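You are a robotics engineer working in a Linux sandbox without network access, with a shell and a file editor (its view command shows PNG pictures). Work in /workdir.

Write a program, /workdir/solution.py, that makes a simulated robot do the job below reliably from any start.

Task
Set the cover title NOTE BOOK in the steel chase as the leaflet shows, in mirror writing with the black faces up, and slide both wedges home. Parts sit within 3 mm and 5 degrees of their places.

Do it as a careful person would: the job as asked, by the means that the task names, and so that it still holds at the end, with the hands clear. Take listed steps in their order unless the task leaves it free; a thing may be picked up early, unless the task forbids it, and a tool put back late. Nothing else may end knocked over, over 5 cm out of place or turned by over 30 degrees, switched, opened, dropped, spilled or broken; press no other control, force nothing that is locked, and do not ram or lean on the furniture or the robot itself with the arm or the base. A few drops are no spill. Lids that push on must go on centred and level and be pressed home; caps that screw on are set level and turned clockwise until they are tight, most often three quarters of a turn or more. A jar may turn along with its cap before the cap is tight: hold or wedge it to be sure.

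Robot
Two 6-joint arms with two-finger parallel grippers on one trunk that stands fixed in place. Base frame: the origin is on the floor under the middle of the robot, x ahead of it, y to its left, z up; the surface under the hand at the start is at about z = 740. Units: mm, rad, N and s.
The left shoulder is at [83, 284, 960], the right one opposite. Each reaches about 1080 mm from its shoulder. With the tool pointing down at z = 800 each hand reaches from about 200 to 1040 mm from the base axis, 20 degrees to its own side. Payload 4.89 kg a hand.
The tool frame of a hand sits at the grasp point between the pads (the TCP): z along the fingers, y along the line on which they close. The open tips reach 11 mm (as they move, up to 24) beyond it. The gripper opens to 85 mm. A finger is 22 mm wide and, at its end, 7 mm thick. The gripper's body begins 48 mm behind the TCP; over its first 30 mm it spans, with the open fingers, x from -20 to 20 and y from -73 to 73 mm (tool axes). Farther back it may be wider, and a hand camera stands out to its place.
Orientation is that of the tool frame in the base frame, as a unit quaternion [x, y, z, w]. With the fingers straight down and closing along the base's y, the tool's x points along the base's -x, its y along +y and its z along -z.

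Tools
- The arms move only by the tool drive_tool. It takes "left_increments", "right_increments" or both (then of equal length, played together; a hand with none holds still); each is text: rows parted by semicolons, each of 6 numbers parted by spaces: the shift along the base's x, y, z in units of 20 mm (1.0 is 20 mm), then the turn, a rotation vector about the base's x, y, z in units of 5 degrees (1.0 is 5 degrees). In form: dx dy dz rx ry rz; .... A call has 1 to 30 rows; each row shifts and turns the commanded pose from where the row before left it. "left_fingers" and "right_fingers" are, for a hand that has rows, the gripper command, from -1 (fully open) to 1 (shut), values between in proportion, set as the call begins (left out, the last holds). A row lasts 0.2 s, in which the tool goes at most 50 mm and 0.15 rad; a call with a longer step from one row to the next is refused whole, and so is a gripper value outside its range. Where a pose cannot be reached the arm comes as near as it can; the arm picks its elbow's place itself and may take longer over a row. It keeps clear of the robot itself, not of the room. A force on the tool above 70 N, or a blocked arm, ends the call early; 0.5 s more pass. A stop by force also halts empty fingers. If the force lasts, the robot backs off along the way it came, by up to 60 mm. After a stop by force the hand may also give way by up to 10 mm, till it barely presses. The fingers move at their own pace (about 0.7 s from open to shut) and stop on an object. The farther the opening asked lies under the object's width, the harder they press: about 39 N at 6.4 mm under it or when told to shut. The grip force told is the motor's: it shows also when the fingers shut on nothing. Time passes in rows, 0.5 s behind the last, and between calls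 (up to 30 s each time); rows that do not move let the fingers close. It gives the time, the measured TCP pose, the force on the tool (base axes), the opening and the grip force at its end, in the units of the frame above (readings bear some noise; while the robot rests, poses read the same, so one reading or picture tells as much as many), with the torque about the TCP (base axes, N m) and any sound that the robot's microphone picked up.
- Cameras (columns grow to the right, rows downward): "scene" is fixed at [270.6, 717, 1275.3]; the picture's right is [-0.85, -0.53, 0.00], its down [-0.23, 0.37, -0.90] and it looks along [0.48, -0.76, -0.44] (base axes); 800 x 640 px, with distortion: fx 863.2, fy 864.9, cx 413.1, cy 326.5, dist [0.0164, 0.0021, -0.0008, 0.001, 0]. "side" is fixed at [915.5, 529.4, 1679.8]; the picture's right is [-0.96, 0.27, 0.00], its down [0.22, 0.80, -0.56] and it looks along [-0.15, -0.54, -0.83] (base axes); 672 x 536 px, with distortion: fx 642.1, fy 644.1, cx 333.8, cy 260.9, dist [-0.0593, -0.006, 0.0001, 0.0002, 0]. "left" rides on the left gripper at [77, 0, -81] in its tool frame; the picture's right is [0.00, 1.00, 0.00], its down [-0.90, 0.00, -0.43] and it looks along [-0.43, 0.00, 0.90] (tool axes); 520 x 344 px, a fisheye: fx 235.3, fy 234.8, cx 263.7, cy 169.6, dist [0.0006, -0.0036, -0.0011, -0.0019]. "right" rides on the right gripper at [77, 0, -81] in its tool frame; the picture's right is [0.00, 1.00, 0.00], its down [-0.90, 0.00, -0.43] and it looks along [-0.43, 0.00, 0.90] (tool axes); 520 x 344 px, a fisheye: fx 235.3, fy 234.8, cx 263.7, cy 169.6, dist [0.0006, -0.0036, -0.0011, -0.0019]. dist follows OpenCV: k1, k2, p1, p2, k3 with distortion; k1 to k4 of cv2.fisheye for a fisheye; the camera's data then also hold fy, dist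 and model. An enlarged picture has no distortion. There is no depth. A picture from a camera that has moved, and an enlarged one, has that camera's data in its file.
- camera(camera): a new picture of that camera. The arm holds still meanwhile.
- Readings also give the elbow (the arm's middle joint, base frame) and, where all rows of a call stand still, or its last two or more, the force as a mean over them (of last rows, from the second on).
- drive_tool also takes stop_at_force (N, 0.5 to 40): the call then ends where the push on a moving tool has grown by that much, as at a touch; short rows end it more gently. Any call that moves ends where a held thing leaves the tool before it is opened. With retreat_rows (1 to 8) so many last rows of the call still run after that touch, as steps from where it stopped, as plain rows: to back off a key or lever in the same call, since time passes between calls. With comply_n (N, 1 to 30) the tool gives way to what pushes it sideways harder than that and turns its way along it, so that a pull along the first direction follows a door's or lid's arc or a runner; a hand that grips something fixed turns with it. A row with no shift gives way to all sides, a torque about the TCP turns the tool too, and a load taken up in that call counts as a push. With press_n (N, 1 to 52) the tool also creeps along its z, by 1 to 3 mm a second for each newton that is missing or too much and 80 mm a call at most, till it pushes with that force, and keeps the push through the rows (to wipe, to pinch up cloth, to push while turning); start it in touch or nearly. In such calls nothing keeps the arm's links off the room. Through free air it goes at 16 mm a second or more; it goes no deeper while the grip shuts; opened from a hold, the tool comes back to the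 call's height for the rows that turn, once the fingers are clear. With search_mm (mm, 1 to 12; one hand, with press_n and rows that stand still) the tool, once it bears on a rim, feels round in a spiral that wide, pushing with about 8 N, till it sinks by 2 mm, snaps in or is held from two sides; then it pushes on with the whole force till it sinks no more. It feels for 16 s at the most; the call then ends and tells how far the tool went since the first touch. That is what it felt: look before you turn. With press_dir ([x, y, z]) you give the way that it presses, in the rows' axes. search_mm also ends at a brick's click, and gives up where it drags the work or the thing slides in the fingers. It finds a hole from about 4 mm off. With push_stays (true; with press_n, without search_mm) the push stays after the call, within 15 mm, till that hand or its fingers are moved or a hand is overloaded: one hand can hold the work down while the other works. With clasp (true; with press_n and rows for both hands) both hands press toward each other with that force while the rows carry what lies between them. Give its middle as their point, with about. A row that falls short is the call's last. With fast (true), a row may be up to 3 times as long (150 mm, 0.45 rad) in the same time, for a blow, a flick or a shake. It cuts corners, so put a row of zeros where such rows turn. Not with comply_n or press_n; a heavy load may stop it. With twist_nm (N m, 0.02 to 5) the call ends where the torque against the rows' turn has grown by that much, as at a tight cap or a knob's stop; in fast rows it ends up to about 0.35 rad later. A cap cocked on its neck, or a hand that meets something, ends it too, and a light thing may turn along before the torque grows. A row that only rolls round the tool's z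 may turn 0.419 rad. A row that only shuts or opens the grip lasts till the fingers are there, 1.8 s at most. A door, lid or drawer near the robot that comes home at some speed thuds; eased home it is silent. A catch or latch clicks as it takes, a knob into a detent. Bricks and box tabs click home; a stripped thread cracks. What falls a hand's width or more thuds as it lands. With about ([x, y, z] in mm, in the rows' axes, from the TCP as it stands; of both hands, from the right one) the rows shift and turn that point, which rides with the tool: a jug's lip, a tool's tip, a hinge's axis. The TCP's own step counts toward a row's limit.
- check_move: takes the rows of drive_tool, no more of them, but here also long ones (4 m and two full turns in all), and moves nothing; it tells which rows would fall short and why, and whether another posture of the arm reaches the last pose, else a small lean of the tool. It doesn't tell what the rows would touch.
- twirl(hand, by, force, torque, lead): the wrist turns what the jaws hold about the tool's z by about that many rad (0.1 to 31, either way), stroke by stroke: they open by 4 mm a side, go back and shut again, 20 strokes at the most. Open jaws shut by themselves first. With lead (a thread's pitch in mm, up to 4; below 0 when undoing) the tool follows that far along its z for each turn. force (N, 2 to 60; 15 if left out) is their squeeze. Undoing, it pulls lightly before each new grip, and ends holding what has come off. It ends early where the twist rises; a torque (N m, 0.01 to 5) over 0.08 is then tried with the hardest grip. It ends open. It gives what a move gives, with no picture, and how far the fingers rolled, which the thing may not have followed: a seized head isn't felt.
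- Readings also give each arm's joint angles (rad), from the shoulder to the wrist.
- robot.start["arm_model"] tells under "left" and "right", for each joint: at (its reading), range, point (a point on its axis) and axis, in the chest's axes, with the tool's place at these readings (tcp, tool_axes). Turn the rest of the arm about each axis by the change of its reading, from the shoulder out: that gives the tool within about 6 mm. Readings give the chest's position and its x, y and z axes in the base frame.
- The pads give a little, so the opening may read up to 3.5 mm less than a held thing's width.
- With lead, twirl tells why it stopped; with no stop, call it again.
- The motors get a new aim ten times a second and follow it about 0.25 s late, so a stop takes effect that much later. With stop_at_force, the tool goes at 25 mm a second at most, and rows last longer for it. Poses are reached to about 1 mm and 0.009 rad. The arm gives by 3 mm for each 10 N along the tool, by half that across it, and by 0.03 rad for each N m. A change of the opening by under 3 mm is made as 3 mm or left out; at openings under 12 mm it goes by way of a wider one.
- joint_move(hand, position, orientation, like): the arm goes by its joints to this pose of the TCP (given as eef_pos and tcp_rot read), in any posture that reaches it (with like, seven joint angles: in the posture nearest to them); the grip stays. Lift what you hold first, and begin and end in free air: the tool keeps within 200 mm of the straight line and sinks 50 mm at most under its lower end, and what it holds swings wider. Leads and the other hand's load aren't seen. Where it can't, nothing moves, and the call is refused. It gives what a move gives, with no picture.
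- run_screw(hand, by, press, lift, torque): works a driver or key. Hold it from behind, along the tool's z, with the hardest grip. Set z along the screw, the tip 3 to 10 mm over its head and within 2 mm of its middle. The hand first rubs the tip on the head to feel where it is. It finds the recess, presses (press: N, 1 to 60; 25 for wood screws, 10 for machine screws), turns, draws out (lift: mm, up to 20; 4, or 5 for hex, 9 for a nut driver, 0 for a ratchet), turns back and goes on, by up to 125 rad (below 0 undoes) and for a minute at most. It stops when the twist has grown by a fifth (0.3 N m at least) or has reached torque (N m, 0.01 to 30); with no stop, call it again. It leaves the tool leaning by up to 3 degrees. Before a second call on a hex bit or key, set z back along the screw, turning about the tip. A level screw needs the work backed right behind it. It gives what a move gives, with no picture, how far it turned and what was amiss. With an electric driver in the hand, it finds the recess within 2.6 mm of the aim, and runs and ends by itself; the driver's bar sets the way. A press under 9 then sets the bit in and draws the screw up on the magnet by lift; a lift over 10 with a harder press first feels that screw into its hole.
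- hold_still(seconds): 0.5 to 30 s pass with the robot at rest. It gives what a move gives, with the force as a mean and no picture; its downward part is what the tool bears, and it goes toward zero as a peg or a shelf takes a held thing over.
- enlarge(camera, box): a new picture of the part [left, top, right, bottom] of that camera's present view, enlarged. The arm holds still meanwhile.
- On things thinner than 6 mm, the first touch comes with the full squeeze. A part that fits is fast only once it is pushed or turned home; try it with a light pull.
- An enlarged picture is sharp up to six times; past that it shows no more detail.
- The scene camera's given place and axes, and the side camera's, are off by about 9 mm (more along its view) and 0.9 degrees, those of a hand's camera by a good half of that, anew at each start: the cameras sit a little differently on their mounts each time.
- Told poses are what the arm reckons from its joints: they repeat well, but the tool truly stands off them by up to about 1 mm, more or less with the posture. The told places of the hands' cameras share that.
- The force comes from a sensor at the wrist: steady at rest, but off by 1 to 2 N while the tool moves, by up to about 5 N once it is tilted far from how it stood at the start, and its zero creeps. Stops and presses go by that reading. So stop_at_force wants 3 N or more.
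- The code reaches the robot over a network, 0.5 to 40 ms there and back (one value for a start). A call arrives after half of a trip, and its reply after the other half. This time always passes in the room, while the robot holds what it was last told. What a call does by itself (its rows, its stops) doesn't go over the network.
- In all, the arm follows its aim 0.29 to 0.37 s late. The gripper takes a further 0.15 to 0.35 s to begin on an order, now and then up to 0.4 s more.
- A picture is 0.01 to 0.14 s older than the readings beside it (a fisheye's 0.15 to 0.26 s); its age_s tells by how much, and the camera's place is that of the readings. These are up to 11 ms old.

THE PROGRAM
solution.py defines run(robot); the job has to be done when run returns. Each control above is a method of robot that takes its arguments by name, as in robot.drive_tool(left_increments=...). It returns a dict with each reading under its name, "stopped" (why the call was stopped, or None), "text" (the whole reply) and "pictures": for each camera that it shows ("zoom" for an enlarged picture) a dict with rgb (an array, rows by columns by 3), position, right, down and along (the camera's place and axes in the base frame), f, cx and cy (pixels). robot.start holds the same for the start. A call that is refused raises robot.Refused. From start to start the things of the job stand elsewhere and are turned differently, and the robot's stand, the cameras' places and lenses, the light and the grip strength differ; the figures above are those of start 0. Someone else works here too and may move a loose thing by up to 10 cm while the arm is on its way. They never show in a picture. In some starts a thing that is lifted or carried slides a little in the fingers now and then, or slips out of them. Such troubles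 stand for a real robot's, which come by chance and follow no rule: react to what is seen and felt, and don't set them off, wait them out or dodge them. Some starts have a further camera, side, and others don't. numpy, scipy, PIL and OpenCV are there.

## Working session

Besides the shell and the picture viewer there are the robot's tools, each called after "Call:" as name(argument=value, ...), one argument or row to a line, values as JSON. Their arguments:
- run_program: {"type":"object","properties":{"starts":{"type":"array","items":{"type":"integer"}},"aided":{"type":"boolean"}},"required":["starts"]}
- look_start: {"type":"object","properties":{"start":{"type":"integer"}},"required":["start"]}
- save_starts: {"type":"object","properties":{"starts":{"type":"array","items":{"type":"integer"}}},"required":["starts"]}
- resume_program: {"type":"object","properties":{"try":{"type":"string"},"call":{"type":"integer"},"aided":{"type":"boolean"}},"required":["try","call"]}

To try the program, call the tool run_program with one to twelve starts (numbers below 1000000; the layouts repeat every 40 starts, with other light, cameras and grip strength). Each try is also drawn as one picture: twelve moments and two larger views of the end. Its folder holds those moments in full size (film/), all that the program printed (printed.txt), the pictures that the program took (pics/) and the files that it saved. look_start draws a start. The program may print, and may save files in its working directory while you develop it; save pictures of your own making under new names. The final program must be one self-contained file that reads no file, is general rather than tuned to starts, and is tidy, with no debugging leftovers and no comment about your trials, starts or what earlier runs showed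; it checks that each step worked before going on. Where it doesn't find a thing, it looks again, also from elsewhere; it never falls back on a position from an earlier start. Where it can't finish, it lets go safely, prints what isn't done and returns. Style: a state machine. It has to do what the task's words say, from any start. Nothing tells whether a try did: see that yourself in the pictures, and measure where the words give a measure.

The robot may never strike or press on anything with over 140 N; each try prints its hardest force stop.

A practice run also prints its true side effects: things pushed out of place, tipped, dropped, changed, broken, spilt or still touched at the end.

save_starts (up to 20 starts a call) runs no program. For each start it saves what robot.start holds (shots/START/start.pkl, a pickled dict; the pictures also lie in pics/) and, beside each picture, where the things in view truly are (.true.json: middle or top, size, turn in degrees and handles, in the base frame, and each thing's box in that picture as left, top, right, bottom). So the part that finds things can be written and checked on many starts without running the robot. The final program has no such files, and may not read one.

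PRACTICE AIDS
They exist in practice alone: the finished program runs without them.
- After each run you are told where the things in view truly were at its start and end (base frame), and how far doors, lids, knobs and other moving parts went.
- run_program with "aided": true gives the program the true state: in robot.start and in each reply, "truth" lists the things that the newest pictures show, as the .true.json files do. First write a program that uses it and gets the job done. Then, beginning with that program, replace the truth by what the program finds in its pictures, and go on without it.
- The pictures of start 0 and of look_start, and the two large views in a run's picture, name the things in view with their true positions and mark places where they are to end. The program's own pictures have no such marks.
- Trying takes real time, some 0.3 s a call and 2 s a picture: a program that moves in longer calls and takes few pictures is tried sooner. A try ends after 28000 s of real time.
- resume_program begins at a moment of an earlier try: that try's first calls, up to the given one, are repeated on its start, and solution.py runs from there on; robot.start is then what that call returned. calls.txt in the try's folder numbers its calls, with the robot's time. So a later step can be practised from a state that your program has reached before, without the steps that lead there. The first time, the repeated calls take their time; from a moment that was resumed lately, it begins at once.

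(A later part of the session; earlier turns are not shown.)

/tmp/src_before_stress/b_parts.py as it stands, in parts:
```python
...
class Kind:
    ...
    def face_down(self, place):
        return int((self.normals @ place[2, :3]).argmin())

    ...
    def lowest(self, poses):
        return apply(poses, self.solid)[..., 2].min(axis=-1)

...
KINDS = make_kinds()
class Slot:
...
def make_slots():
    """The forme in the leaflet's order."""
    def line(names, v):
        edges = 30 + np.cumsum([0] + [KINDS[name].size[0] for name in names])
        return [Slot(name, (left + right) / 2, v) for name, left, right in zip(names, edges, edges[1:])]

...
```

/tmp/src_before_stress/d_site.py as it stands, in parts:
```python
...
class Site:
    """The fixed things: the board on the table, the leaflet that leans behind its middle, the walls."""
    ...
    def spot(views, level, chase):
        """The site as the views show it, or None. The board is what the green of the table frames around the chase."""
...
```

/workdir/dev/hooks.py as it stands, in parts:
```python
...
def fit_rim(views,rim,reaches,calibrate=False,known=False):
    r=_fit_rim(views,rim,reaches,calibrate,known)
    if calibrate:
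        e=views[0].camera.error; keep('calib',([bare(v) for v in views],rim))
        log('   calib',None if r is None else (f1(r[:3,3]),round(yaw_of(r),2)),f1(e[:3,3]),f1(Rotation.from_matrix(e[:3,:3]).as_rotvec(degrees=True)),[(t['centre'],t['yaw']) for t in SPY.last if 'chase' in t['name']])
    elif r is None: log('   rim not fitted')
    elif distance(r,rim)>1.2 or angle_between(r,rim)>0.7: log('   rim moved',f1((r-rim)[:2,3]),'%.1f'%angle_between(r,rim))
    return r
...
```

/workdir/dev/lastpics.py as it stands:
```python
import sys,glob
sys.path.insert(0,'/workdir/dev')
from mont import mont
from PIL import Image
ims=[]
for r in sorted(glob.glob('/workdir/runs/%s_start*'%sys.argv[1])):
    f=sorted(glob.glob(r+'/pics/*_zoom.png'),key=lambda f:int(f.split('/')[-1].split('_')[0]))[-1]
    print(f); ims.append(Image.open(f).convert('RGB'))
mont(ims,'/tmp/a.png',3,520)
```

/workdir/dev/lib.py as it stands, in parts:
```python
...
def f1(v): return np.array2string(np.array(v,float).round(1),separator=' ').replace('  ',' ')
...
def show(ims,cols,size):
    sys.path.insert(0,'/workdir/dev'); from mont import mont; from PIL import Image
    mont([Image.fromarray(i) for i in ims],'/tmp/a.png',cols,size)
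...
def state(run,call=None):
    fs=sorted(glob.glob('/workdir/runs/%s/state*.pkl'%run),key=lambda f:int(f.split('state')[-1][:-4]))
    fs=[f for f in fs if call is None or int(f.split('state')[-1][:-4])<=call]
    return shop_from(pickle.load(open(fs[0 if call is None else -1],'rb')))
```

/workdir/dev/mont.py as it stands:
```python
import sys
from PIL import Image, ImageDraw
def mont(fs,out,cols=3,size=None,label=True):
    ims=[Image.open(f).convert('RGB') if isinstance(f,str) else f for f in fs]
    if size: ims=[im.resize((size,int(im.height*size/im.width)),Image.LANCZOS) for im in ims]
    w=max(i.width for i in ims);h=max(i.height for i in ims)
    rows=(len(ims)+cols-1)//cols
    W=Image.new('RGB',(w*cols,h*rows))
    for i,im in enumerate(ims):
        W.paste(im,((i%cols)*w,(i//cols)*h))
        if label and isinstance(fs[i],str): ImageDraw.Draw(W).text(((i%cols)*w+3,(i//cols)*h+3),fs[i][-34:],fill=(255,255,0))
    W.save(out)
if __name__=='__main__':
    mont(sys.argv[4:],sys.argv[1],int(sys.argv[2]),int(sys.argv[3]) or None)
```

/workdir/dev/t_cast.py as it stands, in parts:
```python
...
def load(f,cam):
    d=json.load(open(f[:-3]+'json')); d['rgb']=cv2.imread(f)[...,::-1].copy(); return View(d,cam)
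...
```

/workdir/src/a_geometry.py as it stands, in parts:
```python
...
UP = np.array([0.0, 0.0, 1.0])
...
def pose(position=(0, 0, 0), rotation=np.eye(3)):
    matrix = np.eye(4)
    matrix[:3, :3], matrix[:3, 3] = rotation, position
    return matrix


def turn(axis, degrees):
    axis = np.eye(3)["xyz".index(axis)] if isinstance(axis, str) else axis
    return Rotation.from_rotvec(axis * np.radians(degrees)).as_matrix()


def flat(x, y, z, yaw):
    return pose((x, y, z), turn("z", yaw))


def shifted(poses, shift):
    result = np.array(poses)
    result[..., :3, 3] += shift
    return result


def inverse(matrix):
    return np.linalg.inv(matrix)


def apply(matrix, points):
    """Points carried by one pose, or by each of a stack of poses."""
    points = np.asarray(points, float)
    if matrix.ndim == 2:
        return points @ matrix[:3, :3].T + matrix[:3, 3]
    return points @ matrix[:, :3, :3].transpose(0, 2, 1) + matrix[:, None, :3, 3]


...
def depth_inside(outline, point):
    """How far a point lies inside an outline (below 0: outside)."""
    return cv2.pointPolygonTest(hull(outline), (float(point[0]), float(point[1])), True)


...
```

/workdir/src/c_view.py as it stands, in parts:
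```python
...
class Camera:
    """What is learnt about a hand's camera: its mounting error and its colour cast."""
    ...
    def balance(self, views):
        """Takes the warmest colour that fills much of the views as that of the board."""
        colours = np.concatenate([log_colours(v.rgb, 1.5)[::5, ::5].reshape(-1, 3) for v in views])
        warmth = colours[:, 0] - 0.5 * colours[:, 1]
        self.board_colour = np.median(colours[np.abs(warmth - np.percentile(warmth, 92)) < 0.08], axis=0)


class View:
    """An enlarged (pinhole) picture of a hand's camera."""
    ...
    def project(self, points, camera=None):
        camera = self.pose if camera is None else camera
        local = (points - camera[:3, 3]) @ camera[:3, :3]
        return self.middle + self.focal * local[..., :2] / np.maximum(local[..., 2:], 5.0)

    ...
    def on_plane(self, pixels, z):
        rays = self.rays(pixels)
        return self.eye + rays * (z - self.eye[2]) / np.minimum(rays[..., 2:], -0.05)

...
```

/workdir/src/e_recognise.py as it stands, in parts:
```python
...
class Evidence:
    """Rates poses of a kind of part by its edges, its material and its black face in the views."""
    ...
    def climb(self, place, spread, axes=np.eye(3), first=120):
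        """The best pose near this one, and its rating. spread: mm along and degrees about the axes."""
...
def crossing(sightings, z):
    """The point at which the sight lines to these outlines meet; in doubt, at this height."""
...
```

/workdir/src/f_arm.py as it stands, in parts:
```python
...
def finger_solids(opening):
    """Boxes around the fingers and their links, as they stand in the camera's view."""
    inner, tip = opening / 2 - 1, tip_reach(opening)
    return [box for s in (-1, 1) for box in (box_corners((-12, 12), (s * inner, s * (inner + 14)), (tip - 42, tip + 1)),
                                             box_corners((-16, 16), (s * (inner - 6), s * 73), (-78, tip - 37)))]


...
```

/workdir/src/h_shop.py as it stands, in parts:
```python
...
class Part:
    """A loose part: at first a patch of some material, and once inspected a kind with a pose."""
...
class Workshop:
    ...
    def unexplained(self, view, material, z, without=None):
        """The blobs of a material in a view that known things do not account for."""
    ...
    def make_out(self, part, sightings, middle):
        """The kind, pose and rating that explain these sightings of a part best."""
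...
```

Call:
run_program(
  starts=[2000,2001,2002,2003,2004,2005],
)

```text
start 2000: the program ran to its end; ended at 1381 s after 619 calls; force stops 0; side effects: none; picture: runs/024_start2000/film.png
truly, at the start (base frame, mm): steel chase middle [745.0, -159.0, 761.0], turned 76.0 degrees; long beech bar middle [942.0, -414.0, 759.0], turned -126.0 degrees; short beech block middle [602.0, 18.0, 759.0], turned 113.0 degrees; lead spacer middle [582.0, 215.0, 749.0], turned 80.0 degrees; brass letter e middle [954.0, 165.0, 749.0], turned -64.0 degrees; brass letter t middle [740.0, 212.0, 764.0], turned 137.0 degrees; brass letter o middle [754.0, 262.0, 764.0], turned 32.0 degrees; brass letter n middle [679.0, 168.0, 764.0], turned 118.0 degrees; lead spacer middle [859.0, 170.0, 761.0], turned -90.0 degrees; brass letter k middle [802.0, -12.0, 764.0], turned 8.0 degrees; brass letter o middle [719.0, 48.0, 764.0], turned -177.0 degrees; brass letter o middle [615.0, 263.0, 764.0], turned -25.0 degrees; brass letter b middle [805.0, 252.0, 764.0], turned 117.0 degrees; brass line rule middle [821.0, -360.0, 764.0], turned -90.0 degrees; short tapered stick middle [579.0, -257.0, 755.0], turned -60.0 degrees; long tapered stick middle [761.0, -360.0, 761.0], turned -90.0 degrees
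truly, at the end (base frame, mm): steel chase middle [745.0, -159.0, 761.0], turned 76.0 degrees; long beech bar middle [803.0, -154.0, 768.0], turned 76.0 degrees; short beech block middle [778.0, -95.0, 768.0], turned 76.0 degrees; lead spacer middle [788.0, -122.0, 768.0], turned 76.0 degrees; brass letter e middle [784.0, -138.0, 771.0], turned -104.0 degrees; brass letter t middle [779.0, -157.0, 771.0], turned -104.0 degrees; brass letter o middle [745.0, -155.0, 771.0], turned 76.0 degrees; brass letter n middle [768.0, -201.0, 771.0], turned 76.0 degrees; lead spacer middle [756.0, -113.0, 768.0], turned 76.0 degrees; brass letter k middle [751.0, -133.0, 771.0], turned -104.0 degrees; brass letter o middle [774.0, -177.0, 771.0], turned -104.0 degrees; brass letter o middle [740.0, -176.0, 771.0], turned 76.0 degrees; brass letter b middle [735.0, -196.0, 771.0], turned -104.0 degrees; brass line rule middle [761.0, -159.0, 771.0], turned 76.0 degrees; short tapered stick middle [756.0, -222.0, 768.0], turned -104.0 degrees; long tapered stick middle [717.0, -132.0, 768.0], turned -104.0 degrees
Trouble in step pick: the fingers did not close on the part
The forme is set and locked.

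start 2001: the program ran to its end; ended at 1145 s after 535 calls; force stops 0; side effects: none; picture: runs/024_start2001/film.png
truly, at the start (base frame, mm): steel chase middle [730.0, -263.0, 761.0], turned -88.0 degrees; long beech bar middle [920.0, -514.0, 761.0], turned -84.0 degrees; short beech block middle [694.0, -472.0, 761.0], turned 9.0 degrees; lead spacer middle [669.0, 45.0, 761.0], turned -170.0 degrees; brass letter e middle [819.0, 126.0, 764.0], turned -88.0 degrees; brass letter t middle [731.0, 99.0, 764.0], turned -49.0 degrees; brass letter o middle [779.0, 7.0, 764.0], turned -54.0 degrees; brass letter n middle [625.0, 150.0, 764.0], turned -92.0 degrees; lead spacer middle [869.0, 135.0, 761.0], turned -34.0 degrees; brass letter k middle [857.0, -120.0, 764.0], turned 127.0 degrees; brass letter o middle [906.0, 51.0, 764.0], turned -23.0 degrees; brass letter o middle [594.0, -28.0, 752.0], turned 70.0 degrees; brass letter b middle [756.0, 153.0, 764.0], turned -49.0 degrees; brass line rule middle [824.0, -488.0, 764.0], turned 88.0 degrees; short tapered stick middle [590.0, -322.0, 757.0], turned -74.0 degrees; long tapered stick middle [760.0, -460.0, 761.0], turned -90.0 degrees
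truly, at the end (base frame, mm): steel chase middle [730.0, -263.0, 761.0], turned -88.0 degrees; long beech bar middle [785.0, -243.0, 768.0], turned -88.0 degrees; short beech block middle [744.0, -192.0, 768.0], turned 91.0 degrees; lead spacer middle [761.0, -215.0, 768.0], turned 91.0 degrees; brass letter e middle [762.0, -233.0, 771.0], turned -89.0 degrees; brass letter t middle [762.0, -252.0, 771.0], turned -89.0 degrees; brass letter o middle [729.0, -259.0, 771.0], turned 91.0 degrees; brass letter n middle [763.0, -297.0, 771.0], turned 91.0 degrees; lead spacer middle [728.0, -216.0, 768.0], turned -89.0 degrees; brass letter k middle [728.0, -236.0, 771.0], turned -89.0 degrees; brass letter o middle [730.0, -281.0, 771.0], turned -89.0 degrees; brass letter o middle [763.0, -273.0, 771.0], turned 91.0 degrees; brass letter b middle [730.0, -302.0, 771.0], turned -89.0 degrees; brass line rule middle [746.0, -258.0, 771.0], turned 91.0 degrees; short tapered stick middle [757.0, -321.0, 768.0], turned -89.0 degrees; long tapered stick middle [695.0, -245.0, 768.0], turned -89.0 degrees
The forme is set and locked.

start 2002: the program ran to its end; ended at 1359 s after 625 calls; force stops 0; side effects: none; picture: runs/024_start2002/film.png
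truly, at the start (base frame, mm): steel chase middle [781.0, -170.0, 761.0], turned -90.0 degrees; long beech bar middle [948.0, -484.0, 761.0], turned 60.0 degrees; short beech block middle [721.0, -476.0, 761.0], turned -61.0 degrees; lead spacer middle [630.0, 75.0, 749.0], turned 174.0 degrees; brass letter e middle [787.0, 211.0, 764.0], turned -76.0 degrees; brass letter t middle [880.0, 142.0, 764.0], turned -92.0 degrees; brass letter o middle [849.0, 97.0, 764.0], turned -105.0 degrees; brass letter n middle [628.0, -91.0, 753.0], turned 71.0 degrees; lead spacer middle [923.0, 138.0, 761.0], turned -2.0 degrees; brass letter k middle [904.0, 28.0, 764.0], turned -132.0 degrees; brass letter o middle [861.0, 186.0, 764.0], turned 69.0 degrees; brass letter o middle [704.0, 211.0, 764.0], turned 90.0 degrees; brass letter b middle [776.0, 170.0, 764.0], turned -120.0 degrees; brass line rule middle [872.0, -455.0, 764.0], turned -97.0 degrees; short tapered stick middle [621.0, -253.0, 749.0], turned -127.0 degrees; long tapered stick middle [811.0, -410.0, 761.0], turned -90.0 degrees
truly, at the end (base frame, mm): steel chase middle [781.0, -170.0, 761.0], turned -90.0 degrees; long beech bar middle [836.0, -151.0, 768.0], turned 90.0 degrees; short beech block middle [797.0, -100.0, 768.0], turned -90.0 degrees; lead spacer middle [814.0, -123.0, 768.0], turned -90.0 degrees; brass letter e middle [814.0, -141.0, 771.0], turned -90.0 degrees; brass letter t middle [814.0, -160.0, 771.0], turned -90.0 degrees; brass letter o middle [814.0, -181.0, 771.0], turned -90.0 degrees; brass letter n middle [814.0, -205.0, 771.0], turned -90.0 degrees; lead spacer middle [780.0, -123.0, 768.0], turned -90.0 degrees; brass letter k middle [780.0, -144.0, 771.0],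 turned -90.0 degrees; brass letter o middle [780.0, -166.0, 771.0], turned -90.0 degrees; brass letter o middle [780.0, -188.0, 771.0], turned 90.0 degrees; brass letter b middle [780.0, -209.0, 771.0], turned -90.0 degrees; brass line rule middle [797.0, -165.0, 771.0], turned -90.0 degrees; short tapered stick middle [807.0, -229.0, 768.0], turned -90.0 degrees; long tapered stick middle [747.0, -151.0, 768.0], turned -90.0 degrees
The forme is set and locked.

start 2003: the program ran to its end; ended at 1612 s after 775 calls; force stops 0; side effects: none; picture: runs/024_start2003/film.png
truly, at the start (base frame, mm): steel chase middle [731.0, -170.0, 761.0], turned -90.0 degrees; long beech bar middle [824.0, -519.0, 761.0], turned -167.0 degrees; short beech block middle [576.0, -396.0, 749.0], turned 34.0 degrees; lead spacer middle [618.0, -65.0, 761.0], turned 166.0 degrees; brass letter e middle [730.0, 208.0, 764.0], turned 102.0 degrees; brass letter t middle [902.0, 99.0, 764.0], turned 11.0 degrees; brass letter o middle [844.0, 206.0, 764.0], turned -135.0 degrees; brass letter n middle [588.0, -249.0, 753.0], turned 29.0 degrees; lead spacer middle [852.0, 115.0, 761.0], turned 28.0 degrees; brass letter k middle [883.0, 8.0, 764.0], turned 37.0 degrees; brass letter o middle [773.0, 149.0, 764.0], turned -85.0 degrees; brass letter o middle [633.0, -14.0, 764.0], turned -113.0 degrees; brass letter b middle [789.0, 89.0, 764.0], turned 14.0 degrees; brass line rule middle [856.0, -409.0, 764.0], turned 28.0 degrees; short tapered stick middle [638.0, -486.0, 761.0], turned 155.0 degrees; long tapered stick middle [724.0, -346.0, 761.0], turned 143.0 degrees
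truly, at the end (base frame, mm): steel chase middle [731.0, -170.0, 761.0], turned -90.0 degrees; long beech bar middle [786.0, -151.0, 768.0], turned -90.0 degrees; short beech block middle [747.0, -99.0, 768.0], turned 90.0 degrees; lead spacer middle [764.0, -124.0, 767.0], turned -90.0 degrees; brass letter e middle [764.0, -142.0, 771.0], turned -90.0 degrees; brass letter t middle [764.0, -161.0, 771.0], turned -90.0 degrees; brass letter o middle [730.0, -188.0, 771.0], turned 90.0 degrees; brass letter n middle [764.0, -206.0, 771.0], turned -90.0 degrees; lead spacer middle [730.0, -123.0, 768.0], turned -90.0 degrees; brass letter k middle [730.0, -143.0, 771.0], turned -90.0 degrees; brass letter o middle [730.0, -166.0, 771.0], turned -90.0 degrees; brass letter o middle [764.0, -182.0, 771.0], turned -90.0 degrees; brass letter b middle [730.0, -209.0, 771.0], turned -90.0 degrees; brass line rule middle [747.0, -165.0, 771.0], turned -90.0 degrees; short tapered stick middle [757.0, -230.0, 768.0], turned -90.0 degrees; long tapered stick middle [697.0, -151.0, 768.0], turned -90.0 degrees
Trouble in step carry: the part slipped out of the fingers
Trouble in step pick: the part slipped out of the fingers
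Trouble in step carry: the part slipped out of the fingers
Trouble in step carry: the part slipped out of the fingers
Trouble in step carry: the part slipped out of the fingers
Not done: wedge

start 2004: the program ran to its end; ended at 1077 s after 532 calls; force stops 0; side effects: none; picture: runs/024_start2004/film.png
truly, at the start (base frame, mm): steel chase middle [631.0, -220.0, 761.0], turned -90.0 degrees; long beech bar middle [826.0, -492.0, 761.0], turned -17.0 degrees; short beech block middle [484.0, -223.0, 755.0], turned -49.0 degrees; lead spacer middle [514.0, -42.0, 761.0], turned 116.0 degrees; brass letter e middle [823.0, 24.0, 764.0], turned 30.0 degrees; brass letter t middle [648.0, -34.0, 764.0], turned 51.0 degrees; brass letter o middle [722.0, 176.0, 764.0], turned 70.0 degrees; brass letter n middle [594.0, 171.0, 764.0], turned 0.0 degrees; lead spacer middle [694.0, 6.0, 761.0], turned -67.0 degrees; brass letter k middle [750.0, -200.0, 764.0], turned -179.0 degrees; brass letter o middle [643.0, 173.0, 764.0], turned -136.0 degrees; brass letter o middle [485.0, -155.0, 751.0], turned -6.0 degrees; brass letter b middle [747.0, 88.0, 764.0], turned 3.0 degrees; brass line rule middle [721.0, -460.0, 764.0], turned -90.0 degrees; short tapered stick middle [475.0, -440.0, 749.0], turned -132.0 degrees; long tapered stick middle [661.0, -460.0, 761.0], turned -90.0 degrees
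truly, at the end (base frame, mm): steel chase middle [631.0, -220.0, 761.0], turned -90.0 degrees; long beech bar middle [686.0, -201.0, 768.0], turned 90.0 degrees; short beech block middle [647.0, -149.0, 768.0], turned -90.0 degrees; lead spacer middle [664.0, -173.0, 768.0], turned 90.0 degrees; brass letter e middle [664.0, -190.0, 771.0], turned -90.0 degrees; brass letter t middle [664.0, -209.0, 771.0], turned -90.0 degrees; brass letter o middle [630.0, -238.0, 771.0], turned 90.0 degrees; brass letter n middle [664.0, -255.0, 771.0], turned 90.0 degrees; lead spacer middle [630.0, -173.0, 768.0], turned -90.0 degrees; brass letter k middle [630.0, -193.0, 771.0], turned -90.0 degrees; brass letter o middle [630.0, -216.0, 771.0], turned -90.0 degrees; brass letter o middle [664.0, -230.0, 771.0], turned -90.0 degrees; brass letter b middle [630.0, -258.0, 771.0], turned -90.0 degrees; brass line rule middle [647.0, -215.0, 771.0], turned -90.0 degrees; short tapered stick middle [657.0, -278.0, 768.0], turned -90.0 degrees; long tapered stick middle [597.0, -201.0, 768.0], turned -90.0 degrees
The forme is set and locked.

start 2005: the program ran to its end; ended at 1164 s after 543 calls; force stops 0; side effects: none; picture: runs/024_start2005/film.png
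truly, at the start (base frame, mm): steel chase middle [666.0, -250.0, 761.0], turned 180.0 degrees; long beech bar middle [856.0, -542.0, 761.0], turned -67.0 degrees; short beech block middle [533.0, -417.0, 755.0], turned 133.0 degrees; lead spacer middle [622.0, 21.0, 761.0], turned 119.0 degrees; brass letter e middle [760.0, 14.0, 764.0], turned 23.0 degrees; brass letter t middle [852.0, 78.0, 764.0], turned 171.0 degrees; brass letter o middle [804.0, 122.0, 764.0], turned -128.0 degrees; brass letter n middle [531.0, -60.0, 753.0], turned 63.0 degrees; lead spacer middle [682.0, -86.0, 761.0], turned -150.0 degrees; brass letter k middle [808.0, -227.0, 764.0], turned 30.0 degrees; brass letter o middle [712.0, 23.0, 764.0], turned -5.0 degrees; brass letter o middle [597.0, -367.0, 764.0], turned -53.0 degrees; brass letter b middle [708.0, 154.0, 764.0], turned 156.0 degrees; brass line rule middle [700.0, -365.0, 764.0], turned 8.0 degrees; short tapered stick middle [590.0, -516.0, 761.0], turned -44.0 degrees; long tapered stick middle [755.0, -572.0, 761.0], turned -61.0 degrees
truly, at the end (base frame, mm): steel chase middle [666.0, -250.0, 761.0], turned 180.0 degrees; long beech bar middle [684.0, -305.0, 768.0], turned 0.0 degrees; short beech block middle [736.0, -266.0, 768.0], turned 0.0 degrees; lead spacer middle [713.0, -249.0, 768.0], turned 0.0 degrees; brass letter e middle [695.0, -283.0, 771.0], turned 180.0 degrees; brass letter t middle [676.0, -283.0, 771.0], turned 180.0 degrees; brass letter o middle [648.0, -249.0, 771.0], turned 180.0 degrees; brass letter n middle [631.0, -282.0, 771.0], turned 180.0 degrees; lead spacer middle [713.0, -283.0, 768.0], turned 180.0 degrees; brass letter k middle [692.0, -249.0, 771.0], turned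 180.0 degrees; brass letter o middle [670.0, -249.0, 771.0], turned 180.0 degrees; brass letter o middle [655.0, -282.0, 771.0], turned 0.0 degrees; brass letter b middle [627.0, -249.0, 771.0], turned 180.0 degrees; brass line rule middle [670.0, -266.0, 771.0], turned 0.0 degrees; short tapered stick middle [607.0, -276.0, 768.0], turned 180.0 degrees; long tapered stick middle [685.0, -216.0, 768.0], turned 180.0 degrees
Trouble in step pick: the fingers did not close on the part
Trouble in step carry: the part slipped out of the fingers
The forme is set and locked.
```

```bash
cd /workdir; python3 dev/lastpics.py 024 >/dev/null; cat dev/pic.py; cat runs/024_start2003/printed.txt; grep -c enlarge runs/024_start2003/calls.txt
```

```text
# pic.py cols size run:call ...   -> /tmp/a.png
import sys,glob; sys.path.insert(0,'/workdir/dev')
from mont import mont
fs=[]
for a in sys.argv[3:]:
    run,cs=a.split(':')
    for c in cs.split(','):
        if c[0]=='d': fs+=glob.glob('/workdir/runs/%s/d%03d_*.jpg'%(run,int(c[1:])))[:1]; continue
        calls=[l.split() for l in open('/workdir/runs/%s/calls.txt'%run)]
        n=sum(1 for l in calls if l[0].isdigit() and int(l[0])<=int(c) and l[3] in('enlarge','camera'))
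        P=sorted([f for f in glob.glob('/workdir/runs/%s/pics/*_zoom.png'%run)],key=lambda f:int(f.split('/')[-1].split('_')[0]))
        fs.append(P[n-1])
mont(fs,'/tmp/a.png',int(sys.argv[1]),int(sys.argv[2]))
Trouble in step carry: the part slipped out of the fingers
Trouble in step pick: the part slipped out of the fingers
Trouble in step carry: the part slipped out of the fingers
Trouble in step carry: the part slipped out of the fingers
Trouble in step carry: the part slipped out of the fingers
Not done: wedge
169
```

View /tmp/a.png

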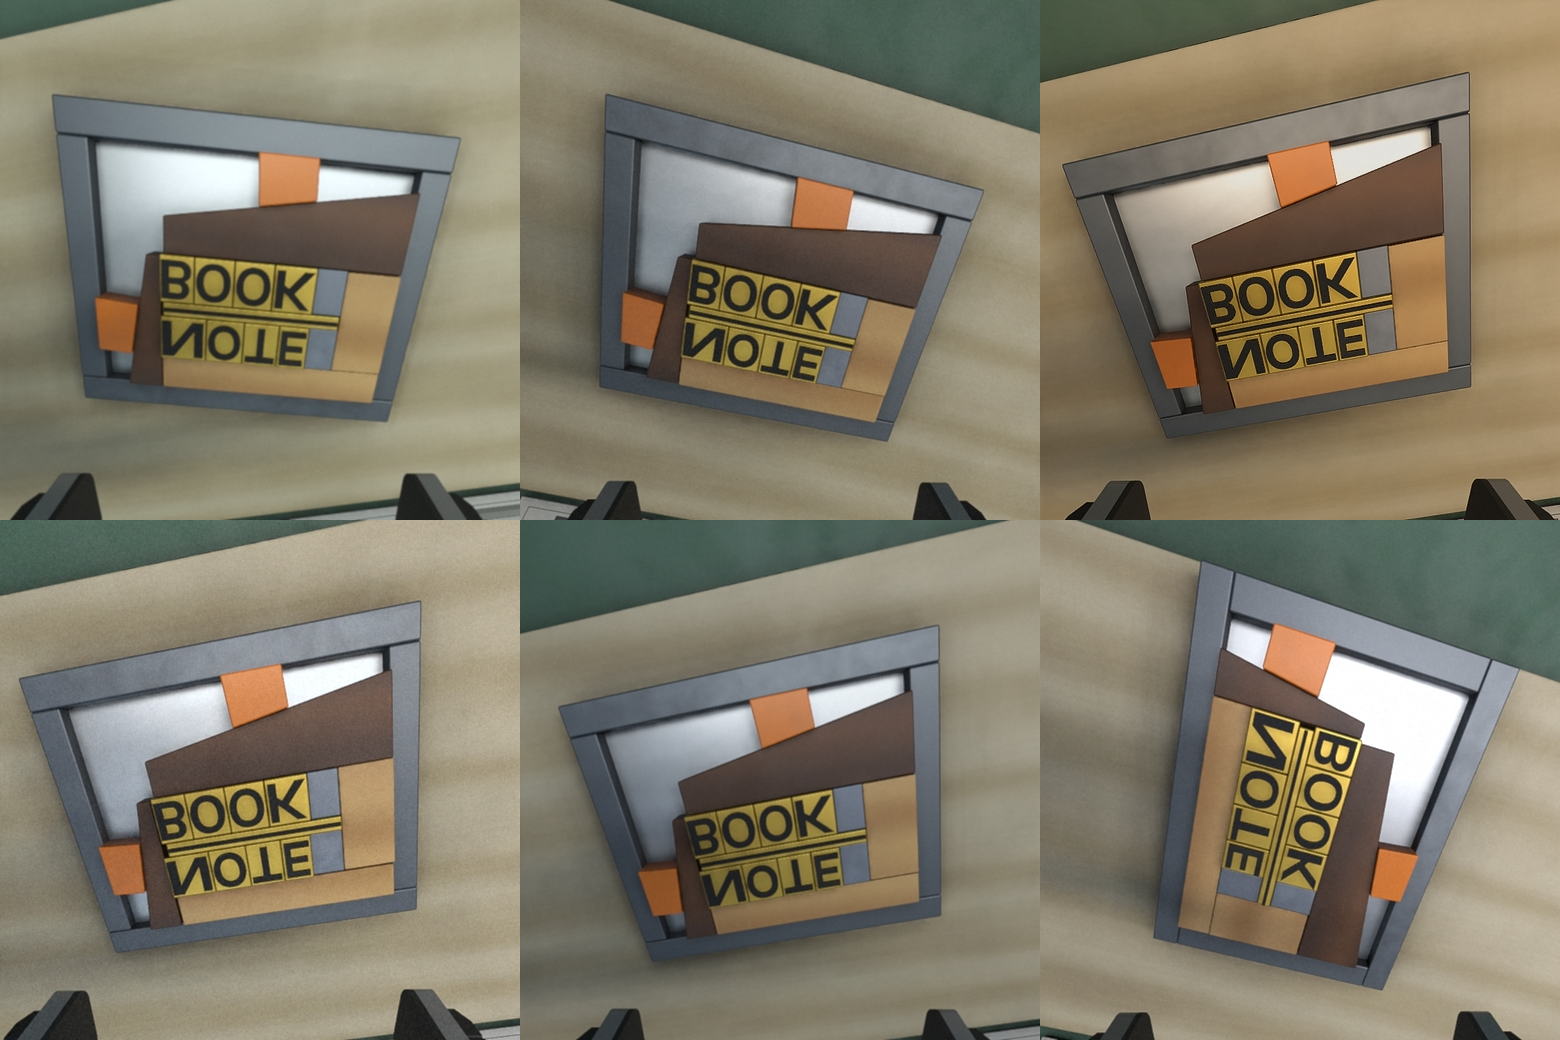

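```bash
cd /workdir; awk '{printf "%s:%s%s ", $1, substr($4,1,1), ($4=="enlarge"?"*":"")} NR==190{exit}' runs/024_start2003/calls.txt | tr -d 'd' | fold -w 200; echo; python3 dev/pic.py 6 260 024_start2003:$(awk '$4=="enlarge" && $1>75 && $1<200{printf "%s,",$1}' runs/024_start2003/calls.txt | sed 's/,$//'); awk '$4=="enlarge" && $1>75 && $1<200{printf "%s ",$1}' runs/024_start2003/calls.txt
```

```text
1: 2: 3: 4:e* 5: 6:e* 7: 8: 9:e* 10: 11:e* 12: 13:e* 14: 15:e* 16: 17:e* 18: 19:e* 20: 21: 22: 23: 24: 25:e* 26: 27:e* 28: 29: 30:e* 31: 32:e* 33: 34:e* 35: 36:e* 37: 38: 39:e* 40: 41:e* 42: 43:e* 44:
 45:e* 46: 47:e* 48: 49:e* 50: 51:e* 52: 53:e* 54: 55: 56: 57: 58: 59:e* 60: 61: 62: 63: 64: 65: 66: 67: 68: 69: 70: 71: 72:e* 73: 74:e* 75: 76:e* 77: 78: 79: 80: 81: 82:e* 83: 84: 85: 86: 87: 88: 89:
 90: 91: 92: 93: 94: 95:e* 96: 97:e* 98: 99:e* 100: 101: 102: 103: 104: 105: 106: 107:e* 108: 109:e* 110: 111:e* 112: 113:e* 114: 115: 116: 117: 118: 119: 120:e* 121: 122:e* 123: 124:e* 125: 126:e* 12
7: 128: 129: 130: 131: 132: 133: 134:e* 135: 136:e* 137: 138:e* 139: 140:e* 141: 142: 143: 144: 145: 146: 147: 148:e* 149: 150:e* 151: 152:e* 153: 154:e* 155: 156: 157: 158: 159: 160:e* 161: 162: 163:
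 164: 165: 166: 167: 168: 169: 170: 171: 172:e* 173: 174: 175: 176: 177:e* 178: 179: 180: 181: 182: 183:e* 184: 185: 186: 187: 188: 189:e* 190: 
76 82 95 97 99 107 109 111 113 120 122 124 126 134 136 138 140 148 150 152 154 160 172 177 183 189 191 193 195 197 199 
```

View /tmp/a.png

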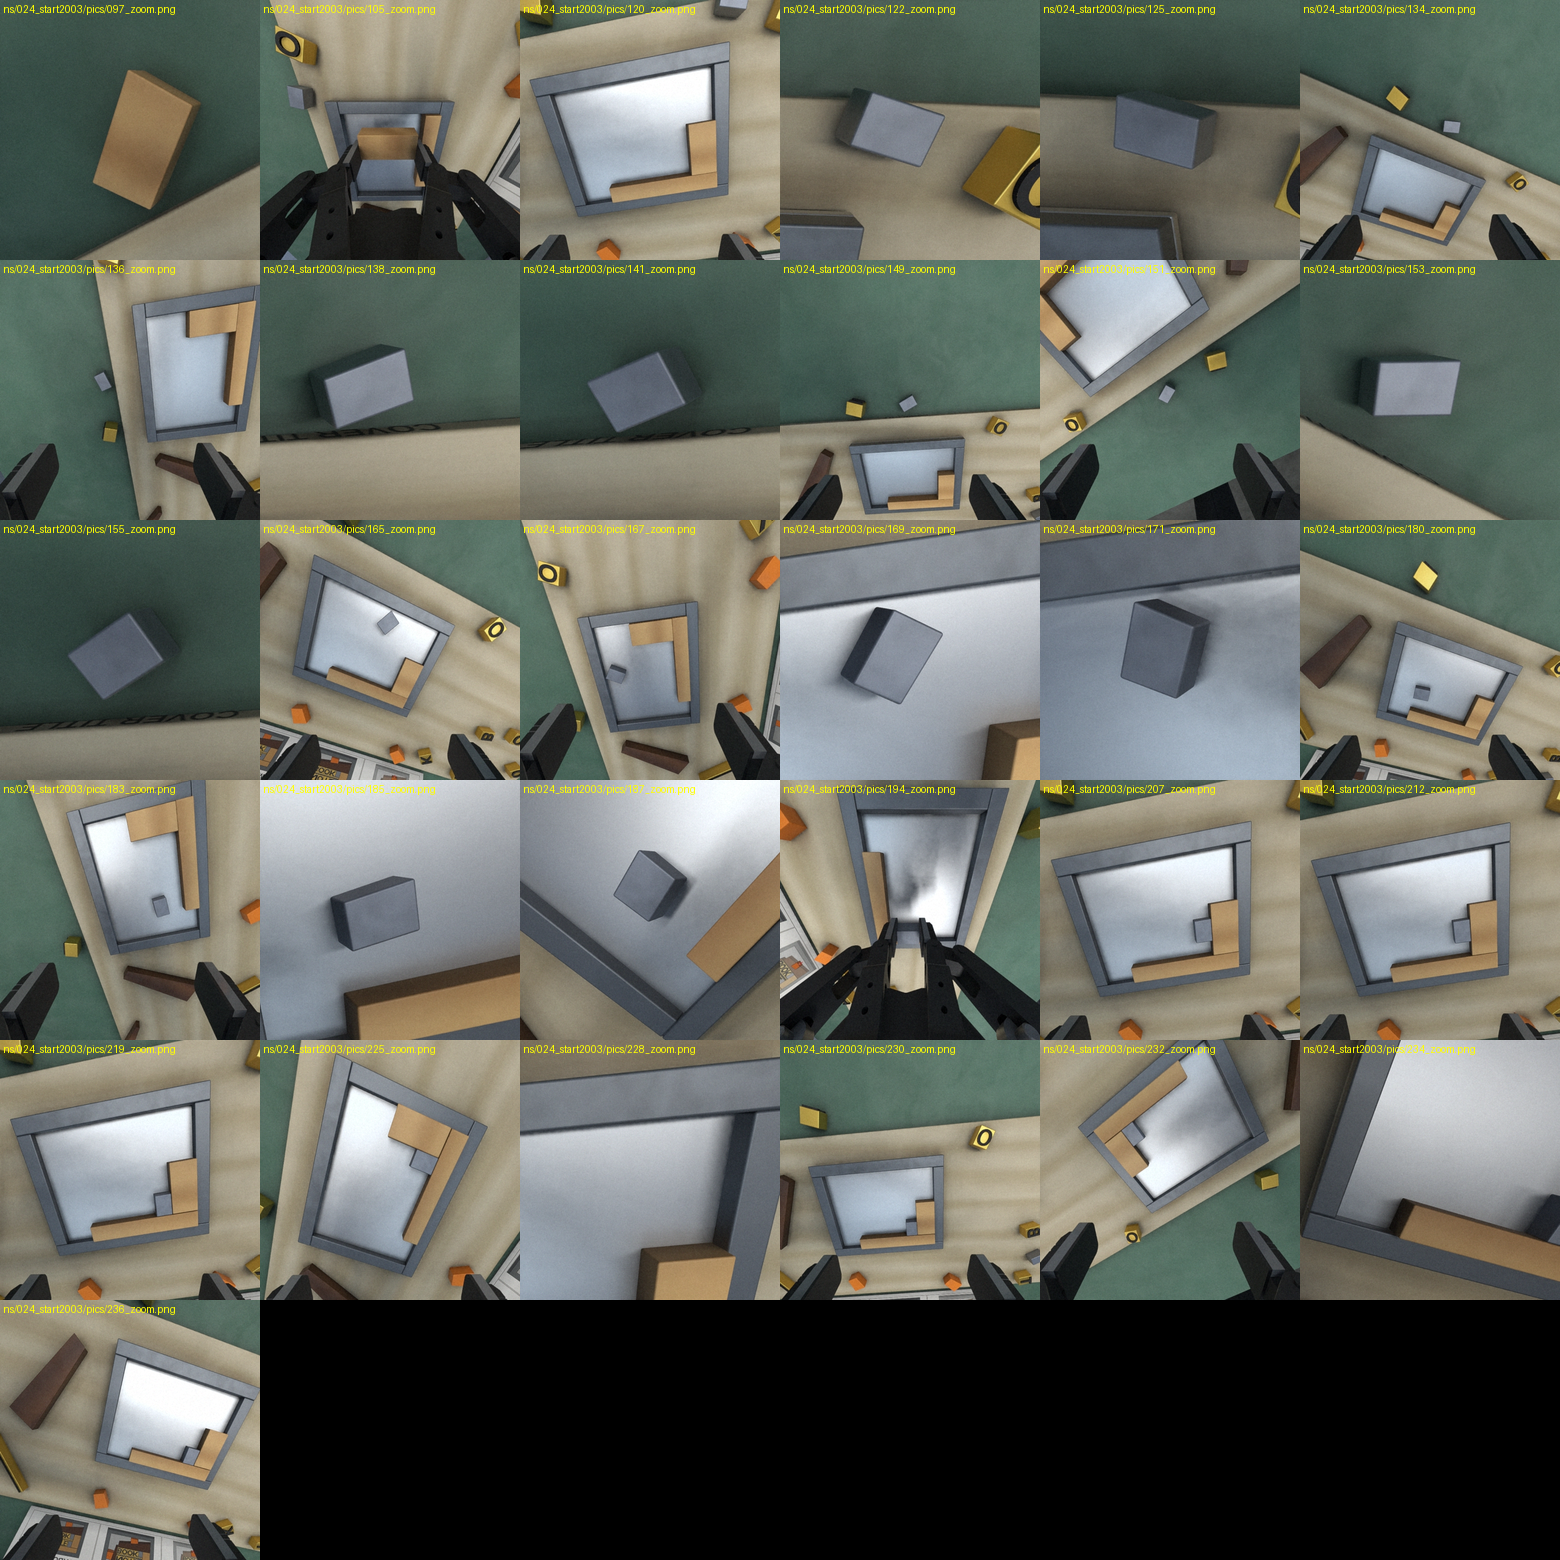

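```bash
cd /workdir; export OMP_NUM_THREADS=1 OPENBLAS_NUM_THREADS=1; cat > dev/rebuild.py <<'EOF'
# rebuild a Workshop from the pictures of an unaided run
exec(open('/workdir/dev/lib.py').read())
_W=state('020_start1015'); MOUNT=_W.arms['right'].mount
def zv(run,call,cam):
    calls=[l.split() for l in open('/workdir/runs/%s/calls.txt'%run)]
    n=sum(1 for l in calls if l[0].isdigit() and int(l[0])<=int(call) and l[3] in('enlarge','camera'))
    f=sorted(glob.glob('/workdir/runs/%s/pics/*_zoom.png'%run),key=lambda f:int(f.split('/')[-1].split('_')[0]))[n-1]
    d=json.load(open(f[:-3]+'json')); d['rgb']=cv2.imread(f)[...,::-1].copy(); v=View(d,cam)
    v.hand_solids=[apply(v.told@inverse(MOUNT),s) for s in finger_solids(85)]; return v
def rebuild(run,x,y,yaw,z=771.9):
    E=[int(l.split()[0]) for l in open('/workdir/runs/%s/calls.txt'%run) if 'enlarge' in l]
    w=state('020_start1015'); w.loose=[]; w.slots=make_slots(); L,R=Camera(),Camera()
    lv=[zv(run,c,L) for c in E[:2]]; rv=[zv(run,c,R) for c in E[2:8]]; L.balance(lv); R.balance(rv)
    w.rim=fit_rim([zv(run,c,R) for c in E[14:20]],flat(x,y,z,yaw),(14,5,2),calibrate=True); w.level=z-19
    w.site=Site.spot(lv+rv,w.level,w.rim[:3,3]); return w,R
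EOF
cat > dev/t_roll.py <<'EOF'
exec(open('/workdir/dev/rebuild.py').read())
run='024_start2003'; w,R=rebuild(run,731,-170,-90); print(f1(w.rim[:3,3]))
for s in w.slots[:2]: s.place=s.home
K=KINDS['spacer']; ims=[]
for calls in ((97,99),(111,113),(124,126),(138,140),(152,154)):
    V=[zv(run,c,R) for c in calls]; middle=V[0].on_plane(np.array([260.,260.]),w.level+12); part=Part('lead'); S=[]
    for v in V:
        found=w.unexplained(v,'lead',middle[2],without=part)
        S.append((v,max(found,key=lambda b:depth_inside(b[0],v.project(middle)))[0])); middle=crossing(S,middle[2])
    k,P,r=w.make_out(part,S,middle); print(calls,k.name,'r%.2f'%r,f1(P[:3,3]),'face',k.face_down(P),'low %.1f'%k.lowest(P))
    ev=Evidence(K,V,middle); res=[]
    for Q in (P,P@pose(rotation=turn('y',90))):
        Q=shifted(Q,UP*(K.lowest(P)-K.lowest(Q)))
        Q,r=ev.climb(Q,(1.2,1.2,1.2,0,0,3)); Q2,r2=ev.climb(shifted(Q,UP*(K.lowest(P)-K.lowest(Q))),(1.2,1.2,0,0,0,3))
        print('    face',K.face_down(Q),'r%.3f low %.1f | on level r%.3f'%(r,K.lowest(Q),r2)); res.append(Q)
    if calls[0]>130:
      for v,o in S:
        img=v.rgb.copy(); cv2.polylines(img,[o.astype(np.int32)],True,(255,255,0),1)
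        for Q,col in zip(res,((255,0,0),(0,255,0))):
            c=v.project(apply(Q,K.corners))
            for i,j in K.edges: cv2.line(img,tuple(np.round(c[i]*8).astype(int)),tuple(np.round(c[j]*8).astype(int)),col,1,cv2.LINE_AA,3)
        ims.append(img[110:400,110:400])
show(ims,4,390)
EOF
python3 dev/t_roll.py; grep -h "^\[.*SURVEY" runs/01[4679]_*/log.txt runs/020_*/log.txt | sed 's/.*level //' | awk '{print $1}' | sort -n | uniq -c | tr '\n' ';'
```

```text
[ 731.4 -169.7 771.9]
(97, 99) spacer r0.94 [618.6 -64.7 762.4] face 1 low 752.9
    face 1 r0.939 low 752.9 | on level r0.939
    face 3 r0.715 low 754.6 | on level r0.579
(111, 113) spacer r0.96 [ 594.4 -160.2 750.4] face 0 low 740.9
    face 0 r0.965 low 740.3 | on level r0.953
    face 5 r0.752 low 742.1 | on level r0.671
(124, 126) spacer r0.98 [ 587.3 -163.  750.4] face 0 low 740.9
    face 0 r0.979 low 740.7 | on level r0.978
    face 5 r0.755 low 742.6 | on level r0.635
(138, 140) spacer r0.73 [ 686.4 -156.2 772.3] face 0 low 759.9
    face 0 r0.729 low 759.1 | on level r0.645
    face 5 r0.668 low 758.5 | on level r0.565
(152, 154) spacer r0.78 [ 743.4 -206.2 769.4] face 0 low 759.9
    face 0 r0.782 low 757.8 | on level r0.601
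    face 5 r0.872 low 760.0 | on level r0.871
      1 752.1;      1 752.2;      1 752.3;      3 752.6;      2 752.7;      7 752.8;     11 752.9;     11 753.0;      5 753.1;      5 753.2;      2 753.3;      2 753.4;      2 753.7;      1 754.0;
```

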